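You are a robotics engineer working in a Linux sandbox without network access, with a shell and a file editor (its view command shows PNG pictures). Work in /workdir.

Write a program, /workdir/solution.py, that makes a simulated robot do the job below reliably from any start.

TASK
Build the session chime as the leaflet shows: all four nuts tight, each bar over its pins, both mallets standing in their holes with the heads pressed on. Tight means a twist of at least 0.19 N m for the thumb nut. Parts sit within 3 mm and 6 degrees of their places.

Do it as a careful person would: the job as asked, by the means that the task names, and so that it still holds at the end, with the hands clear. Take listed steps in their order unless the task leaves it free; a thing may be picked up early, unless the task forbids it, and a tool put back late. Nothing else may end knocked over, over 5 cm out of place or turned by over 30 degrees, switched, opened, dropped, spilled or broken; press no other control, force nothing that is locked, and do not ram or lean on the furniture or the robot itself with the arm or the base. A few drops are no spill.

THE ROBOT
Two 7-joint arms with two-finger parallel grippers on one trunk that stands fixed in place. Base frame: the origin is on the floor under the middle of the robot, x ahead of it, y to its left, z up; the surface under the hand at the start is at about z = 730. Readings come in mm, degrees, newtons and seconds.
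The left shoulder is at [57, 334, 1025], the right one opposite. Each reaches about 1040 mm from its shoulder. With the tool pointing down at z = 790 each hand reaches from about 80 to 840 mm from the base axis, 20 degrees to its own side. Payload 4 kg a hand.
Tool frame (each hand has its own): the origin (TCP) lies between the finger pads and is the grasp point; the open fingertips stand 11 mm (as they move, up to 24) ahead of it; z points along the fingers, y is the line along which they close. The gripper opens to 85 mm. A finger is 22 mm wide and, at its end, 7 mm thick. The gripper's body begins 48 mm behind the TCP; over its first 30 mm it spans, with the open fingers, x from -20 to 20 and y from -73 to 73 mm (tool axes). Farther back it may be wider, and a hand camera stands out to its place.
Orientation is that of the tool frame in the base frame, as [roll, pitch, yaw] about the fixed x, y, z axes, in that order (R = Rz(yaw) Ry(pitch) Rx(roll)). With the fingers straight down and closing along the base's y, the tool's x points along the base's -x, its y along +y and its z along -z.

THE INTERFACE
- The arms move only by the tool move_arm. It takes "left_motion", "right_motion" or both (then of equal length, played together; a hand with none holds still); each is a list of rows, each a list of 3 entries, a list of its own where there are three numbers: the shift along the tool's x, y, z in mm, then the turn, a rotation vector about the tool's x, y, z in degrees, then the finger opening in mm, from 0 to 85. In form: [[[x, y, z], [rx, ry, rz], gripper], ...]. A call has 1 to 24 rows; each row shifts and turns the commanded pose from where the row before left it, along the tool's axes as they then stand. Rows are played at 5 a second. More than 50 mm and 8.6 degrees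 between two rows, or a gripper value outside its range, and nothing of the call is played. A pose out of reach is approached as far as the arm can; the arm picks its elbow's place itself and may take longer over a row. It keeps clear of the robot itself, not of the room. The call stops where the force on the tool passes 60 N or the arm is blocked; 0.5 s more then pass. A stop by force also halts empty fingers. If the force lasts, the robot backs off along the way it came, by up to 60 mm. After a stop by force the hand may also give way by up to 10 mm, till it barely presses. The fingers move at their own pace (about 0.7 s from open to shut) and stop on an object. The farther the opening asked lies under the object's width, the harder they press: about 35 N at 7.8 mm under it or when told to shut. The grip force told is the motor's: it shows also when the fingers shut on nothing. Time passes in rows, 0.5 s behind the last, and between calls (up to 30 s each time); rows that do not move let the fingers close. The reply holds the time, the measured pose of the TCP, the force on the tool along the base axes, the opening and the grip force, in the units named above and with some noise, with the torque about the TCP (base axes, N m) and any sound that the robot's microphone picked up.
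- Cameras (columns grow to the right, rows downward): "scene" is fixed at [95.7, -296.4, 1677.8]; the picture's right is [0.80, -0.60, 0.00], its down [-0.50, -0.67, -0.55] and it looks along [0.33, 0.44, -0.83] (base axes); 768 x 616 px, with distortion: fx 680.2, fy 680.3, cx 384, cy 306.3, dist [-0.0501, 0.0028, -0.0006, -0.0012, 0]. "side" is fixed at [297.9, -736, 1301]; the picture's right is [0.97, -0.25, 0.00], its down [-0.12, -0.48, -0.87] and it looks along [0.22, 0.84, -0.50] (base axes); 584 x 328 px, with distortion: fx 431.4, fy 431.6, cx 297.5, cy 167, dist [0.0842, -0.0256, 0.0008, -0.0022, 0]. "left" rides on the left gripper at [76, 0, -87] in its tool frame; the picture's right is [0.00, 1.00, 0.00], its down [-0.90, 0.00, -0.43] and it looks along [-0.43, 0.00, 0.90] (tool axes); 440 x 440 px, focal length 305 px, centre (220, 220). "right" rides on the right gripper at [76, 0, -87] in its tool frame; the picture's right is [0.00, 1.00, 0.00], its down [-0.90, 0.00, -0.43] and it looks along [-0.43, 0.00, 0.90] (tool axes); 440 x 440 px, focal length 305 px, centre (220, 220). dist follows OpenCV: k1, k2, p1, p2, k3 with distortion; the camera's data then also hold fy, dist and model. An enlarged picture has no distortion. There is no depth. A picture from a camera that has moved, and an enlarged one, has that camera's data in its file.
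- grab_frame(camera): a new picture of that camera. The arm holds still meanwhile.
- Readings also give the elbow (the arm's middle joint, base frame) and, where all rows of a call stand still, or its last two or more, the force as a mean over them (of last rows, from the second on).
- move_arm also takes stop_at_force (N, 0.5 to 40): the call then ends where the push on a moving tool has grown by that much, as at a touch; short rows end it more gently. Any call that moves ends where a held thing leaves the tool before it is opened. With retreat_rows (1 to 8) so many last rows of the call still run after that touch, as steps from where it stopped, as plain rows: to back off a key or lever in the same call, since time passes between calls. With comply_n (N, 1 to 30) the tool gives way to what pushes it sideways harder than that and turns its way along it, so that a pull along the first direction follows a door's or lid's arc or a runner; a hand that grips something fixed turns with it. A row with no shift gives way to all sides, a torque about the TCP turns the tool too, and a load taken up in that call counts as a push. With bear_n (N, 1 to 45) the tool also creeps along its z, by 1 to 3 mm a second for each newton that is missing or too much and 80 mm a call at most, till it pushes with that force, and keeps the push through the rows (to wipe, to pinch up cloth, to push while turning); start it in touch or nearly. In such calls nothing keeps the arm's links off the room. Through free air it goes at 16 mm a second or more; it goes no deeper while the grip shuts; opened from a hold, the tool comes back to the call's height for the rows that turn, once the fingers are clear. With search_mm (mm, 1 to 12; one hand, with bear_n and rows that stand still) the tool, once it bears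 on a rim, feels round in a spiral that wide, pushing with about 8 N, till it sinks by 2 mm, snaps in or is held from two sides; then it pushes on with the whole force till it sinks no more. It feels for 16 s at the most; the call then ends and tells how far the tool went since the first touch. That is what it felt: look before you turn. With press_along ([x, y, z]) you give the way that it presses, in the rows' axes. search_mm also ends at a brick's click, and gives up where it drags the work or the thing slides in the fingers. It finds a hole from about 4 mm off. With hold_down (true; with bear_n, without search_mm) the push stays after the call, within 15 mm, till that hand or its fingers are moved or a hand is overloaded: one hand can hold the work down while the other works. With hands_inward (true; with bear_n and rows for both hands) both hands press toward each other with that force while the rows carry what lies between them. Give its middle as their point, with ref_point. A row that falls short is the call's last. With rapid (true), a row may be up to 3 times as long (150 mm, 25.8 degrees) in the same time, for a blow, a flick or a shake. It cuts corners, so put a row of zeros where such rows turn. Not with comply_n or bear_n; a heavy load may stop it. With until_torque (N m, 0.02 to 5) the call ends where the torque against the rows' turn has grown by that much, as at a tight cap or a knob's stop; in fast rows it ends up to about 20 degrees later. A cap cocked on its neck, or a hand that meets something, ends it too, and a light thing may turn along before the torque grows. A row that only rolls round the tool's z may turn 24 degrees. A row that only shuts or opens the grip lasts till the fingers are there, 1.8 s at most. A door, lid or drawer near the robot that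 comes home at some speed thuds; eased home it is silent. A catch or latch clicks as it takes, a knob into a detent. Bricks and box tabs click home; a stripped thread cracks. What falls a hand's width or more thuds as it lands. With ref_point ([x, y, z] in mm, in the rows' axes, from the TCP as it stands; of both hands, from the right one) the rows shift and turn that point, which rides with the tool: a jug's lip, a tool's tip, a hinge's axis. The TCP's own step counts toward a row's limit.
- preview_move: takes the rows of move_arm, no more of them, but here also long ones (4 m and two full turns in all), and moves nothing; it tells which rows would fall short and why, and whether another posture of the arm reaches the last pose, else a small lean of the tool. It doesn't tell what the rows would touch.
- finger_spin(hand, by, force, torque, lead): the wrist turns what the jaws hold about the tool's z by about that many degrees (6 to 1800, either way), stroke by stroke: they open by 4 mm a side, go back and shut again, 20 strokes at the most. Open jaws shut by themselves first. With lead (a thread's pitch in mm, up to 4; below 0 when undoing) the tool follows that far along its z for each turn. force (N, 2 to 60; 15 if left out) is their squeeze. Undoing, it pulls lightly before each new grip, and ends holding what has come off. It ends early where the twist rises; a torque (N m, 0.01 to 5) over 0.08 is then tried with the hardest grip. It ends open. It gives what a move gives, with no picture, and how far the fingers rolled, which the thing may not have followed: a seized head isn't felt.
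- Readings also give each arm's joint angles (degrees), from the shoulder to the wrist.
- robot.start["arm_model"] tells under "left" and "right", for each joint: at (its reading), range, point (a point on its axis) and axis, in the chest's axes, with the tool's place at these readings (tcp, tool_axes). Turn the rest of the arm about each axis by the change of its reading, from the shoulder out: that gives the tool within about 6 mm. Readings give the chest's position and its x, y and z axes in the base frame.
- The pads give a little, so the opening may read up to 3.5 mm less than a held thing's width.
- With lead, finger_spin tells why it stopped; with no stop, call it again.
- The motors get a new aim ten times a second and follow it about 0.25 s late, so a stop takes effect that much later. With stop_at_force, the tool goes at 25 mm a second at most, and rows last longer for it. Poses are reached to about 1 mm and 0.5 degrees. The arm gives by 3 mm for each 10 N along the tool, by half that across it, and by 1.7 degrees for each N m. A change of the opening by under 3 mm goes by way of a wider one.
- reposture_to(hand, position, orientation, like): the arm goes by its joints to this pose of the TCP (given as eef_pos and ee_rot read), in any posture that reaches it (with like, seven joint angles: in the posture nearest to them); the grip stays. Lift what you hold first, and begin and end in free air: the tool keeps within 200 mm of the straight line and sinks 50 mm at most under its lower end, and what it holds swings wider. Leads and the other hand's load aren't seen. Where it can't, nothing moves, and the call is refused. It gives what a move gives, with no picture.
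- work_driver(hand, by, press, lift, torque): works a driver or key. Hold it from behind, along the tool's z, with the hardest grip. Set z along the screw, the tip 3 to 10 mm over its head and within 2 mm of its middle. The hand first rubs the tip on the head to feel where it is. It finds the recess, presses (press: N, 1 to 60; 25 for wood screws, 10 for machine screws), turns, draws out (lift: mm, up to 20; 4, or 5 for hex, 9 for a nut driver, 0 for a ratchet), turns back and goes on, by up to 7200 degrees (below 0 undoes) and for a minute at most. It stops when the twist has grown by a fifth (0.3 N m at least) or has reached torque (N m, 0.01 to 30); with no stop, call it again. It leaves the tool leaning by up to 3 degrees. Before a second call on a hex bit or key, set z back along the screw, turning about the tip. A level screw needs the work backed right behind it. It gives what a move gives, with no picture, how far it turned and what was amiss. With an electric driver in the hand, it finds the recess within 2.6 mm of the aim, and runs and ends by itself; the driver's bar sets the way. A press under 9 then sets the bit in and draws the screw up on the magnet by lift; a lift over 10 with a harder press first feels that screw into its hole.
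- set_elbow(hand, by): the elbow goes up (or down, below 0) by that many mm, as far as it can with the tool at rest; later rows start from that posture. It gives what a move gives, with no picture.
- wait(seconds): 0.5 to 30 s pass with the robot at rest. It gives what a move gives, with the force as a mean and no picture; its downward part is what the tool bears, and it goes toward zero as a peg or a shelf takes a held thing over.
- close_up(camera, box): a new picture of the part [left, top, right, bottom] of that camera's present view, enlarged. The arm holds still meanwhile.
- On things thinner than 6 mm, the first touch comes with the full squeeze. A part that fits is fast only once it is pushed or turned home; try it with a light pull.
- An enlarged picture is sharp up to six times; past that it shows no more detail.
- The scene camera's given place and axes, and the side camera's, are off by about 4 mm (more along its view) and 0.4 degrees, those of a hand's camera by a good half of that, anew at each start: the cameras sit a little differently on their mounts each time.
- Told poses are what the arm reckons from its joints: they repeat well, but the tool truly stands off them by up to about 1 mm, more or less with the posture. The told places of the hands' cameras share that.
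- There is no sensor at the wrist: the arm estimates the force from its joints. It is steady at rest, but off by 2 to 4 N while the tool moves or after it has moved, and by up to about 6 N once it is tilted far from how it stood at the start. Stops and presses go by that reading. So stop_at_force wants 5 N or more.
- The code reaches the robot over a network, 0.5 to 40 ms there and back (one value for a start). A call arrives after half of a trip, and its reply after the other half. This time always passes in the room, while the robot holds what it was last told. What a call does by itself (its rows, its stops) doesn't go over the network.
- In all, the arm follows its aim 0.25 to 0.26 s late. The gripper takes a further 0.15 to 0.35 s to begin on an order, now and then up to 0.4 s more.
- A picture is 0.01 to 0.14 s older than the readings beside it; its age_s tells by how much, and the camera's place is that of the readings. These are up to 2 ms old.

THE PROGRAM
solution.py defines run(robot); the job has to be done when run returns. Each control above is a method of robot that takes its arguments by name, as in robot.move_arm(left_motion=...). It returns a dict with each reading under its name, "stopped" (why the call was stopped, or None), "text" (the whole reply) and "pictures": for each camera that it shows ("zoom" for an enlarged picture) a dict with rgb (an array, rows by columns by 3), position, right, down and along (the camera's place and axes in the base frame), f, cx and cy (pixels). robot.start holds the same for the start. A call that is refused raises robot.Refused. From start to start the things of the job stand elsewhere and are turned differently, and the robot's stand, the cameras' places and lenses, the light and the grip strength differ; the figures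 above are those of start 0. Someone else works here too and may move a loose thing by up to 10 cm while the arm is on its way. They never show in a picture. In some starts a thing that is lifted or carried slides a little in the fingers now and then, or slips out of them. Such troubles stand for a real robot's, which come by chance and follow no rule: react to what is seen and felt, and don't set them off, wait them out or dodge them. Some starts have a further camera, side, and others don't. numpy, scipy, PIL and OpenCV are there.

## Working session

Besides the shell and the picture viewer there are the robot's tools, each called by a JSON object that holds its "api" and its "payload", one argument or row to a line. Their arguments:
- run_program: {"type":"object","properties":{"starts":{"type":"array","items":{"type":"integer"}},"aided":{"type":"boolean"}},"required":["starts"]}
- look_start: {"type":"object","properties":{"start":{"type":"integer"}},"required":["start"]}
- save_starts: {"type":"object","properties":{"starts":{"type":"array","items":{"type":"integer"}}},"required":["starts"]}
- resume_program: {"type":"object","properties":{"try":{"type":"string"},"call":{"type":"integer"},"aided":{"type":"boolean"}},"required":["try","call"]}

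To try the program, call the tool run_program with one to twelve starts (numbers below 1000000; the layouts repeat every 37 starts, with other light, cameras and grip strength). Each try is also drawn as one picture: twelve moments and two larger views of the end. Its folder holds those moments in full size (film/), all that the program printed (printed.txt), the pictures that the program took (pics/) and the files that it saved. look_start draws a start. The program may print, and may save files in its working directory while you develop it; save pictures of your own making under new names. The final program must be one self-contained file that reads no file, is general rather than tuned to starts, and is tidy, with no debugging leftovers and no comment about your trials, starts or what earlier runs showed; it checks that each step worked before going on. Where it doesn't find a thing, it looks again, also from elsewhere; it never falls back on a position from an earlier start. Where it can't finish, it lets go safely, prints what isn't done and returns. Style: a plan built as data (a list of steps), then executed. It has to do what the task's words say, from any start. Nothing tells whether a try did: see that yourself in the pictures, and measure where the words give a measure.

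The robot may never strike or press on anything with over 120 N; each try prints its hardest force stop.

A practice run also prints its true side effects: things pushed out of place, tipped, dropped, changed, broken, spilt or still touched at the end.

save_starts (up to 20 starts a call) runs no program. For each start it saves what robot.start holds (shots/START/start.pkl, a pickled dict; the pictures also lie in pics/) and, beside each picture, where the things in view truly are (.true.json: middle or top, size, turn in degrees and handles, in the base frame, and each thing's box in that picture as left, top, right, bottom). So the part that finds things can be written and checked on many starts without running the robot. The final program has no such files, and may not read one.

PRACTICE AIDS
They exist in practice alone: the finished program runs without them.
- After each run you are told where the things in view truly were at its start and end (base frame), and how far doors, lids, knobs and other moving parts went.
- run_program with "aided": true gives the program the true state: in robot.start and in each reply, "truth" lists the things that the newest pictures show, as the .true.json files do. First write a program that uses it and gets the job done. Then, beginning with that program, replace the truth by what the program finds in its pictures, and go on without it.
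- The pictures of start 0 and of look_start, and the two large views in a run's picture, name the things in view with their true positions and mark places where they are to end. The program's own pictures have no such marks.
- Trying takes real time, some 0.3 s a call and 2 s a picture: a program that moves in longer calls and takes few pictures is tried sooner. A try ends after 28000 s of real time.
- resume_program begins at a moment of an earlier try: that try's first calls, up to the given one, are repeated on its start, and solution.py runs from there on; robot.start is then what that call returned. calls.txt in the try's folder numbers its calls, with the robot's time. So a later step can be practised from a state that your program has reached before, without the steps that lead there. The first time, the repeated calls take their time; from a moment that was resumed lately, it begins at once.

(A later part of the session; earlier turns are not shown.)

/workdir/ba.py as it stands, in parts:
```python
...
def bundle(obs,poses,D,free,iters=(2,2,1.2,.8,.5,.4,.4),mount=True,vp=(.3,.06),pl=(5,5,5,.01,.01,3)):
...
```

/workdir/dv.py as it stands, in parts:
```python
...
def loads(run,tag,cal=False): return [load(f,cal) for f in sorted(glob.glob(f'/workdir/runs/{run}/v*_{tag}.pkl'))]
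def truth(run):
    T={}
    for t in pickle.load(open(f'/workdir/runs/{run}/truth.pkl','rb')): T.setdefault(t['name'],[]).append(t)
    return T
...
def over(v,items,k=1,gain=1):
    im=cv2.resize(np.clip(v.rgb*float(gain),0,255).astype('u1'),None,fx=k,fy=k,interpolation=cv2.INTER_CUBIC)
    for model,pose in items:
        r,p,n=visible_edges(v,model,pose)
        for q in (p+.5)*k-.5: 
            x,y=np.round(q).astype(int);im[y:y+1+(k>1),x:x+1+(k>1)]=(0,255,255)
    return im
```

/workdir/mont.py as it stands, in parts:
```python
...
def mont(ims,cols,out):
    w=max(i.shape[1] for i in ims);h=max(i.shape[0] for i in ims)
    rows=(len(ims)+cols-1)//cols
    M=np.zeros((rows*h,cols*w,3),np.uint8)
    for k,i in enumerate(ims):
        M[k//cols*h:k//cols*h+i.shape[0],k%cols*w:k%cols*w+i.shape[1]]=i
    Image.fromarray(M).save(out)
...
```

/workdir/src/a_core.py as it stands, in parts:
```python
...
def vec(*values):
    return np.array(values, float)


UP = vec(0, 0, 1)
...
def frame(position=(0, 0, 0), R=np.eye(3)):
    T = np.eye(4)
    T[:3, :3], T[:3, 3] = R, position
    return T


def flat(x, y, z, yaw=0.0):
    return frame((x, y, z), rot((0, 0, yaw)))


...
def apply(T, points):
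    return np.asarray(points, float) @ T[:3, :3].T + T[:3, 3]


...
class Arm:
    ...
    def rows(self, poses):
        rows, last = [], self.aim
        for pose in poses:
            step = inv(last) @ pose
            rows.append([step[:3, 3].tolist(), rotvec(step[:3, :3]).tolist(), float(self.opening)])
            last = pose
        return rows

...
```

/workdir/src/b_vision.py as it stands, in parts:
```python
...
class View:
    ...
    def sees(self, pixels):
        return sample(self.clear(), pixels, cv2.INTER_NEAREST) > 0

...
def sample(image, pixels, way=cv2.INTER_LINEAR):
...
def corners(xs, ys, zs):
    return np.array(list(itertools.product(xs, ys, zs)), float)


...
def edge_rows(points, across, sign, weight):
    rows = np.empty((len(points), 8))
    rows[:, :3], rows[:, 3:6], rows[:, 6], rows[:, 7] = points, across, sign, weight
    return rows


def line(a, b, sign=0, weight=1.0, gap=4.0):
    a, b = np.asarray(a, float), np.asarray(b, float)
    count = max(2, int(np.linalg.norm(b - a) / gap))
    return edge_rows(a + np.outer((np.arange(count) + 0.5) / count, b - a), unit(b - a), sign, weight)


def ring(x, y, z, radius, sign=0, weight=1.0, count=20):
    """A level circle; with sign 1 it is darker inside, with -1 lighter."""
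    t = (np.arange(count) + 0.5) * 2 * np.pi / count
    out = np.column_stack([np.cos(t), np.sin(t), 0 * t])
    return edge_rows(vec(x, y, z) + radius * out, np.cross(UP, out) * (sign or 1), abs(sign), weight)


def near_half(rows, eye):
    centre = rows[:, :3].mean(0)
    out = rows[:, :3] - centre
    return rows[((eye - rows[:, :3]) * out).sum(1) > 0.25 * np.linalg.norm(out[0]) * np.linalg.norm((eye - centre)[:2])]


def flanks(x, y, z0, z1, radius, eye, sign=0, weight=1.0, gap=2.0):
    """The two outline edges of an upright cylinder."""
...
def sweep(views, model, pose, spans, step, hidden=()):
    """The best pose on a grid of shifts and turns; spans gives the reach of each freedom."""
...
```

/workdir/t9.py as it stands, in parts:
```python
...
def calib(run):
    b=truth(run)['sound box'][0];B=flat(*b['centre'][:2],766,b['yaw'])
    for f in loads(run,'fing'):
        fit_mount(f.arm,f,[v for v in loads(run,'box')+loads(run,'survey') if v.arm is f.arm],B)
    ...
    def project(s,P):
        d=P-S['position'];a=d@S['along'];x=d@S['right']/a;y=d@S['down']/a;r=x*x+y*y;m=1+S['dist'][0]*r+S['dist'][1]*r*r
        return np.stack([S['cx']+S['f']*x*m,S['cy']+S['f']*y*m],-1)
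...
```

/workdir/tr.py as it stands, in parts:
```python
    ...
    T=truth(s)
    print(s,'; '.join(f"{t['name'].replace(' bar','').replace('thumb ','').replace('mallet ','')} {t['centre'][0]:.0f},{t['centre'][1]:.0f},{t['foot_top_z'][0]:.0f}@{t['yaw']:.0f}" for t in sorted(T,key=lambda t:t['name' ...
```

View /workdir/v/a.png

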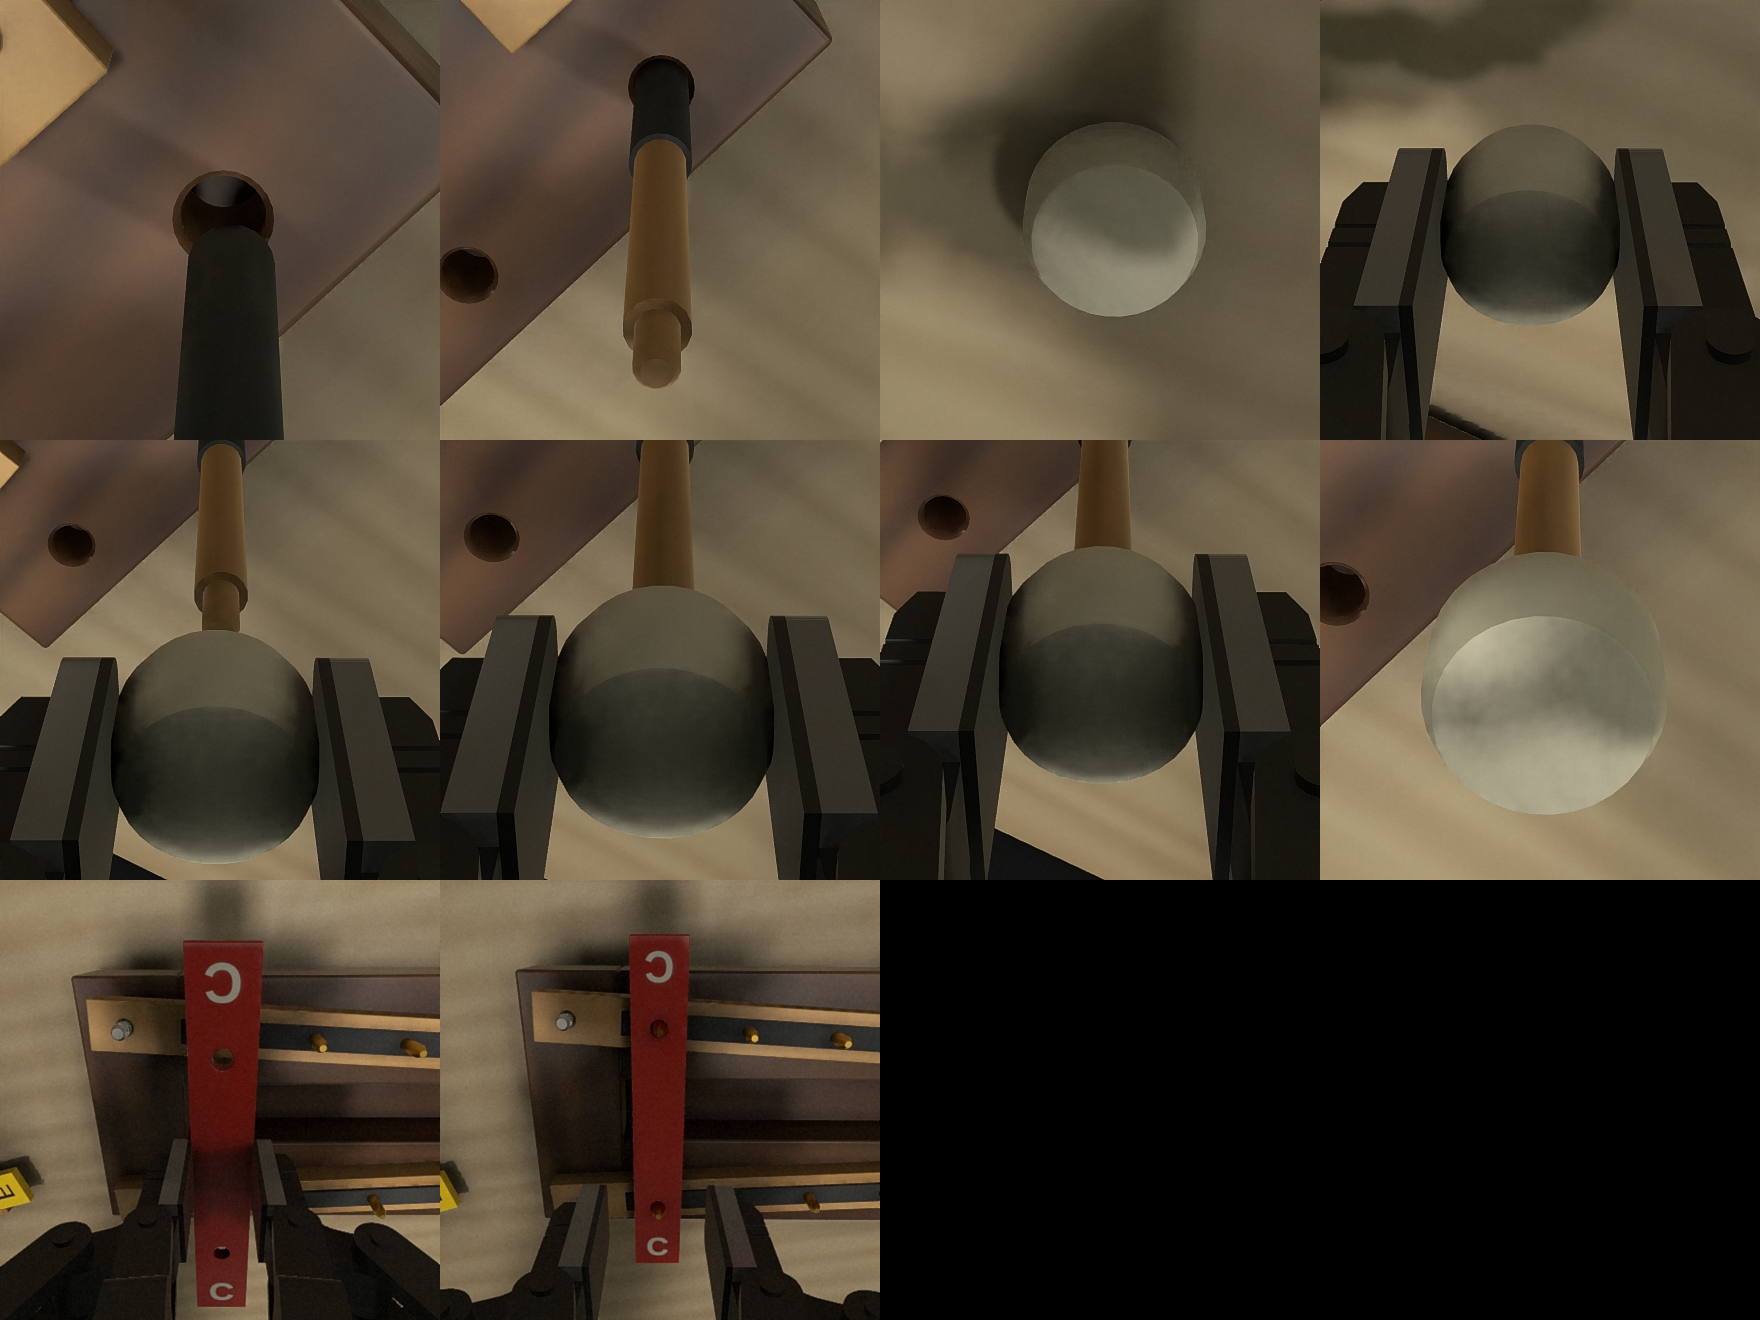

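```bash
cd /workdir && cat ba.py | head -40; cat > t11.py <<'E'
from t9 import *
import warnings;warnings.simplefilter('ignore')
RUNS=['009_start%d'%s for s in(1,4,5,7,8,11,17,18)]
def ortho(V,z,g=2.0):
    X,Y=np.meshgrid(np.arange(1100,180,-g),np.arange(700,-620,-g),indexing='ij');P=np.stack([X,Y,0*X+z],-1)
    S=[]
    for v in V:
        px=v.project(P);ok=v.sees(px);t=sample(v.tone,px)
        core=ok&(X>220)&(X<950)&(abs(Y)<520)
        t=t-np.median(t[core],0);t[~ok]=np.nan;S.append(t)
    return np.array(S)
if __name__=='__main__':
  ims=[]
  for run in RUNS[:6]:
    calib(run);V=loads(run,'survey')
    S=ortho(V,745);m=np.nan_to_num(np.nanmedian(S,0))
    ims.append(np.clip(np.exp(m)*np.array([160,140,110])-14,0,255).astype('u1'))
  mont(ims,3,'v/a.png')
E
time python3 t11.py
```

```text
from dv import *
np.set_printoptions(precision=2,suppress=True,linewidth=170)
def bundle(obs,poses,D,free,iters=(2,2,1.2,.8,.5,.4,.4),mount=True,vp=(.3,.06),pl=(5,5,5,.01,.01,3)):
    # obs: list of (view, modelfactory(D), posekey)
    arms=list({id(o[0].arm):o[0].arm for o in obs}.values());views=list({id(o[0]):o[0] for o in obs}.values());keys=list(poses)
    nD=len(free);iA={id(a):nD+6*i for i,a in enumerate(arms)};n=nD+6*len(arms)
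    iP={k:n+6*i for i,k in enumerate(keys)};n+=6*len(keys);iV={id(v):n+6*i for i,v in enumerate(views)};n+=6*len(views)
    sig=np.r_[[3.]*nD,([2.5]*3+[.3]*3 if mount else [1e-4]*6)*len(arms),list(pl)*len(keys),([vp[0]]*3+[vp[1]]*3)*len(views)]
    x=np.zeros(n);D0=dict(D);P0=dict(poses);A0={id(a):a.mount_error.copy() for a in arms}
    for v in views:
        if not hasattr(v,'told0'): v.told0=v.told.copy()
    for w in iters:
        H=np.diag(sig**-2);g=-x*sig**-2;res=[]
        for v,mf,k in obs:
            rows,pix,nor=visible_edges(v,mf(D),poses[k])
            if len(rows)<4: continue
            sc=v.scale(poses[k][:3,3]);span=max(1.6,w*sc)
            off,cl=edge_offsets(v,rows,pix,nor,span)
            J=np.zeros((len(rows),n))
            J[:,iP[k]:iP[k]+6]=np.einsum('nak,na->nk',pixel_motion(v,poses[k],rows[:,:3]),nor)
            W=apply(poses[k],rows[:,:3])
            Jc=np.stack([((v.project(W,nudged(v.camera,.01*e))-pix)*nor).sum(1)/.01 for e in np.eye(6)],1)
            J[:,iA[id(v.arm)]:iA[id(v.arm)]+6]=Jc;J[:,iV[id(v)]:iV[id(v)]+6]=Jc
            eye=apply(inv(poses[k]),v.camera[:3,3]);full=mf(D)(eye)
            idx=[np.argmin(np.abs(full[:,:6]-r[:6]).sum(1)) for r in rows]
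            for i,nm in enumerate(free):
                f2=mf({**D,nm:D[nm]+1e-3})(eye)
                if len(f2)==len(full): J[:,i]=((v.project(apply(poses[k],f2[idx,:3]))-pix)*nor).sum(1)/1e-3
            wt=rows[:,7]*cl/(1+(off/(.5*span))**2)*(1.5/sc)**1
            H+=(J.T*wt)@J;g+=(J.T*wt)@off;res.append((np.sqrt((wt*off**2).sum()/wt.sum())/sc,(cl*(abs(off)<.7*span)).mean()))
        x+=np.linalg.solve(H,g)
        for i,nm in enumerate(free): D[nm]=D0[nm]+x[i]
        for a in arms: a.mount_error=nudged(A0[id(a)],x[iA[id(a)]:][:6])
        for k in keys: poses[k]=nudged(P0[k],x[iP[k]:][:6])
        for v in views: v.told=nudged(v.told0,x[iV[id(v)]:][:6])
    sd=np.sqrt(np.diag(np.linalg.inv(H)))
    print(' '.join(f'{nm}={D[nm]:.2f}({sd[i]:.2f})' for i,nm in enumerate(free)))
    for a in arms: print(a.name,x[iA[id(a)]:][:6],sd[iA[id(a)]:][:6])
    for k in keys: print(k,poses[k][:3,3],'%.2f'%heading(poses[k][:,0]))
    print('view rms',np.array([x[iV[id(v)]:][:6] for v in views]).std(0),'res mm, share',np.mean(res,0))
real	0m9.686s
user	0m10.427s
sys	0m0.746s
```

View /workdir/v/a.png

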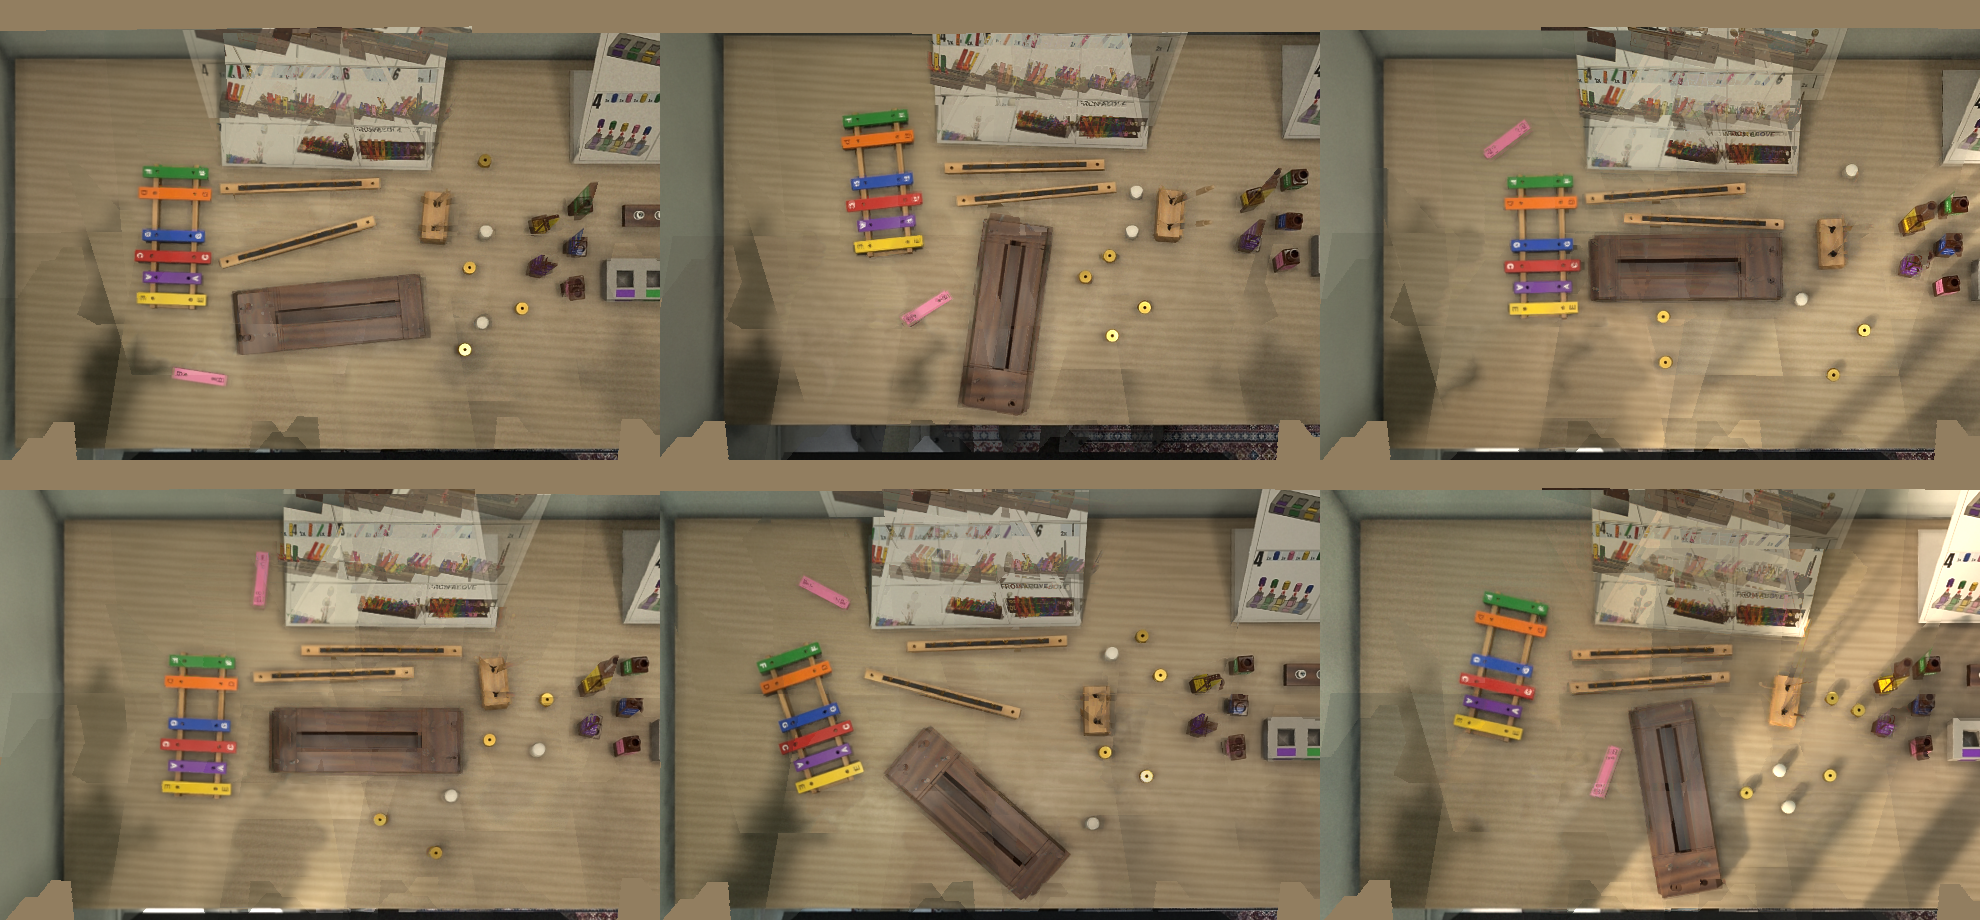

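```bash
cd /workdir && cat > t12.py <<'E'
from t11 import *
def feat(t): return np.array([t.mean(),t[0]-t[1],(t[0]+t[1])/2-t[2]])
def col(V,P):
    out=[]
    for v in V:
        px=v.project(P)
        if v.sees(px).all():
            X,Y=np.meshgrid(np.arange(220,950,10.),np.arange(-520,520,10.));q=v.project(np.stack([X,Y,0*X+730],-1))
            out.append(np.median(sample(v.tone,px),0)-np.median(sample(v.tone,q)[v.sees(q)],0))
    return np.median(out,0)
R={}
for run in RUNS:
    calib(run);V=loads(run,'survey');T=truth(run)
    for n,ts in T.items():
        for t in ts:
            z=t['foot_top_z'][1]
            if 'bar' in n: P=apply(flat(*t['centre'][:2],z,t['yaw']+90),corners((-15,0,15),(-4,4),(0,)))
            elif 'nut' in n: P=apply(flat(*t['centre'][:2],745),corners((-5,5),(-5,5),(0,)))
            elif 'rail' in n: P=apply(flat(*t['centre'][:2],743,t['yaw']),corners((-54,-18,18,54),(0,),(0,)))
            elif 'box' in n: P=apply(flat(*t['centre'][:2],766,t['yaw']),corners((-100,0,100),(-40,40),(0,)))
            elif 'stick' in n: P=apply(flat(*t['centre'][:2],785),corners((0,),(0,),(-5,0,5)))
            else: continue
            R.setdefault(n,[]).append(feat(col(V,P)))
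for n,a in R.items(): a=np.array(a);print(n,len(a),np.median(a,0),a.min(0),a.max(0))
# head profile
def barrel(D):
    def m(eye):
        h=D['h'];z=-h*(np.arange(10)+.5)/10;u=(z+h/2)/(h/2);r=D['R']-(D['R']-D['rt'])*u**2;nz=2*(D['R']-D['rt'])*u/(h/2)
        d=np.linalg.norm(eye[:2]);c=(r-nz*(eye[2]-z))/d;ok=np.abs(c)<.95;rows=[]
        for s in(-1,1):
            a=np.arctan2(eye[1],eye[0])+s*np.arccos(c[ok]);o=np.column_stack([np.cos(a),np.sin(a),0*a])
            rows.append(edge_rows(o*r[ok,None]+np.outer(z[ok],UP),np.cross(UP,o),0,1))
        return np.vstack(rows+[ring(0,0,0,D['rt'],count=36),near_half(ring(0,0,-h,D['rb'],count=36),eye)])
    return m
V=[v for t in('pre','held','hover','done') for v in loads('011_start0','head_'+t,True)]
D=dict(h=22,R=13.3,rt=11.3,rb=11.3)
P=[flat(528.35,-47.08,752.9),V[1].tool@frame((1.7,0,6.6),np.diag([1.,-1,-1])),V[2].tool@frame((1.7,0,6.6),np.diag([1.,-1,-1])),flat(377.5,-130,900)]
P={i:sweep([v],barrel(D),p,(4,4,0,0,0,0),.5) for i,(v,p) in enumerate(zip(V,P))}
bundle([(v,barrel,i) for i,v in enumerate(V)],P,D,list(D),mount=False,vp=(.01,.001),pl=(3,3,.3,.3,.3,.01))
mont([over(v,[(barrel(D),P[i])]) for i,v in enumerate(V)],4,'v/a.png')
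E
python3 t12.py
```

```text
sound box 8 [-0.25  0.06 -0.05] [-0.32  0.03 -0.11] [-0.16  0.1   0.  ]
pin rail 16 [-0.76 -0.11 -0.21] [-0.86 -0.15 -0.25] [-0.7  -0.06 -0.15]
red bar 8 [-0.28  0.81  0.32] [-0.34  0.72  0.24] [-0.15  0.92  0.39]
orange bar 8 [-0.2   0.51  1.03] [-0.27  0.48  0.85] [-0.05  0.53  1.16]
yellow bar 8 [0.08 0.04 0.94] [0.01 0.03 0.8 ] [0.18 0.07 1.12]
green bar 8 [-0.46 -0.86  0.06] [-0.53 -0.92  0.03] [-0.25 -0.69  0.1 ]
blue bar 8 [-0.26 -0.49 -1.07] [-0.37 -0.56 -1.14] [-0.2  -0.41 -0.99]
purple bar 8 [-0.09  0.28 -0.66] [-0.19  0.26 -0.74] [-0.03  0.36 -0.6 ]
pink bar 8 [ 0.24  0.39 -0.19] [ 0.15  0.32 -0.2 ] [ 0.37  0.42 -0.16]
mallet stick 16 [-1.1  -0.07 -0.15] [-1.28 -0.12 -0.19] [-0.64  0.02  0.06]
thumb nut 32 [0.21 0.07 0.57] [-0.22 -0.13 -0.02] [0.64 0.1  0.63]
h=17.08(0.34) R=13.85(0.10) rt=11.80(0.04) rb=12.09(0.13)
right [-0.  0. -0. -0. -0.  0.] [0. 0. 0. 0. 0. 0.]
0 [528.43 -46.61 753.07] -0.00
1 [530.17 -45.97 798.51] 20.23
2 [ 376.62 -130.19  929.03] 33.00
3 [ 377.86 -130.27  900.03] 0.00
view rms [0. 0. 0. 0. 0. 0.] res mm, share [0.09 0.72]
```

View /workdir/v/a.png

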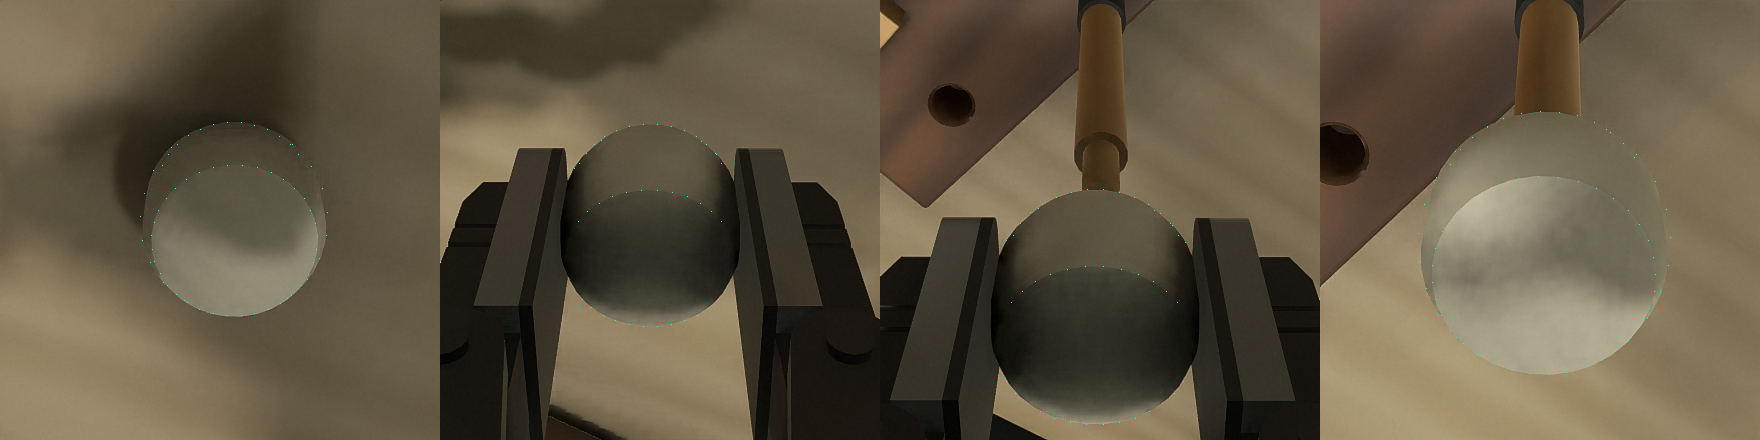

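```bash
cd /workdir && cat > t13.py <<'E'
from t11 import *
def barrel(D):
    def m(eye):
        return np.vstack([ring(0,0,0,D['rt'],count=36),flanks(0,0,-12,-6,D['R'],eye,gap=1.5),near_half(ring(0,0,-D['h'],D['rb'],count=36),eye)])
    return m
V=[v for t in('pre','held','hover','done') for v in loads('011_start0','head_'+t,True)]
D=dict(h=15,R=13.3,rt=11.8,rb=13.2)
P=[flat(528.35,-47.08,752.9),V[1].tool@frame((1.7,0,6.6),np.diag([1.,-1,-1])),V[2].tool@frame((1.7,0,6.6),np.diag([1.,-1,-1])),flat(377.5,-130,900)]
P={i:sweep([v],barrel(D),p,(4,4,0,0,0,0),.5) for i,(v,p) in enumerate(zip(V,P))}
bundle([(v,barrel,i) for i,v in enumerate(V)],P,D,list(D),mount=False,vp=(.01,.001),pl=(3,3,.3,.3,.3,.01))
ims=[over(v,[(barrel(D),P[i])]) for i,v in enumerate(V)]
def leaf(D):
    def m(eye):
        u=vec(np.sin(D['t']/100),0,np.cos(D['t']/100));P=lambda y,h:vec(0,y,0)+u*h
        return np.vstack([line(P(-D['w'],0),P(D['w'],0))]+[line(P(s*D['w'],0),P(s*D['w'],260)) for s in(-1,1)])
    return m
for run,x,y in(('009_start7',772,-78),('009_start1',765,48),('009_start5',757,-45)):
    calib(run);V=loads(run,'survey');D=dict(t=52,w=210)
    p=sweep(V,leaf(D),flat(x,y,733),(20,40,0,0,0,3),2.5);P={'l':p}
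    bundle([(v,leaf,'l') for v in V],P,D,['t','w'],mount=False,iters=(5,5,4,3,2,1.5,1.5),pl=(5,5,1,.01,.01,3))
ims+=[over(v,[(leaf(D),P['l'])]) for v in (V[3],V[4],V[7],V[8])]
mont(ims,4,'v/a.png')
E
python3 t13.py
```

```text
h=15.28(0.51) R=13.31(0.10) rt=11.79(0.04) rb=12.84(0.19)
right [ 0.  0. -0. -0.  0.  0.] [0. 0. 0. 0. 0. 0.]
0 [528.39 -46.6  753.06] 0.00
1 [530.22 -45.95 798.54] 20.23
2 [ 376.67 -130.16  929.06] 33.00
3 [ 377.84 -130.29  900.02] -0.00
view rms [0. 0. 0. 0. 0. 0.] res mm, share [0.08 0.75]
t=52.43(0.23) w=210.57(0.20)
left [ 0. -0. -0.  0.  0. -0.] [0. 0. 0. 0. 0. 0.]
right [ 0. -0.  0.  0.  0. -0.] [0. 0. 0. 0. 0. 0.]
l [771.   -80.6  733.77] -0.54
view rms [0.04 0.06 0.03 0.02 0.02 0.01] res mm, share [0.21 0.97]
t=52.41(0.26) w=210.14(0.19)
left [ 0. -0.  0.  0.  0. -0.] [0. 0. 0. 0. 0. 0.]
right [-0. -0. -0.  0. -0.  0.] [0. 0. 0. 0. 0. 0.]
l [768.13  48.06 735.06] -1.26
view rms [0.1  0.04 0.05 0.01 0.03 0.03] res mm, share [0.23 0.97]
t=52.06(0.24) w=210.29(0.19)
left [ 0. -0. -0.  0.  0. -0.] [0. 0. 0. 0. 0. 0.]
right [ 0. -0.  0.  0. -0.  0.] [0. 0. 0. 0. 0. 0.]
l [761.92 -43.26 733.86] -1.40
view rms [0.04 0.04 0.02 0.02 0.02 0.03] res mm, share [0.27 0.96]
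```

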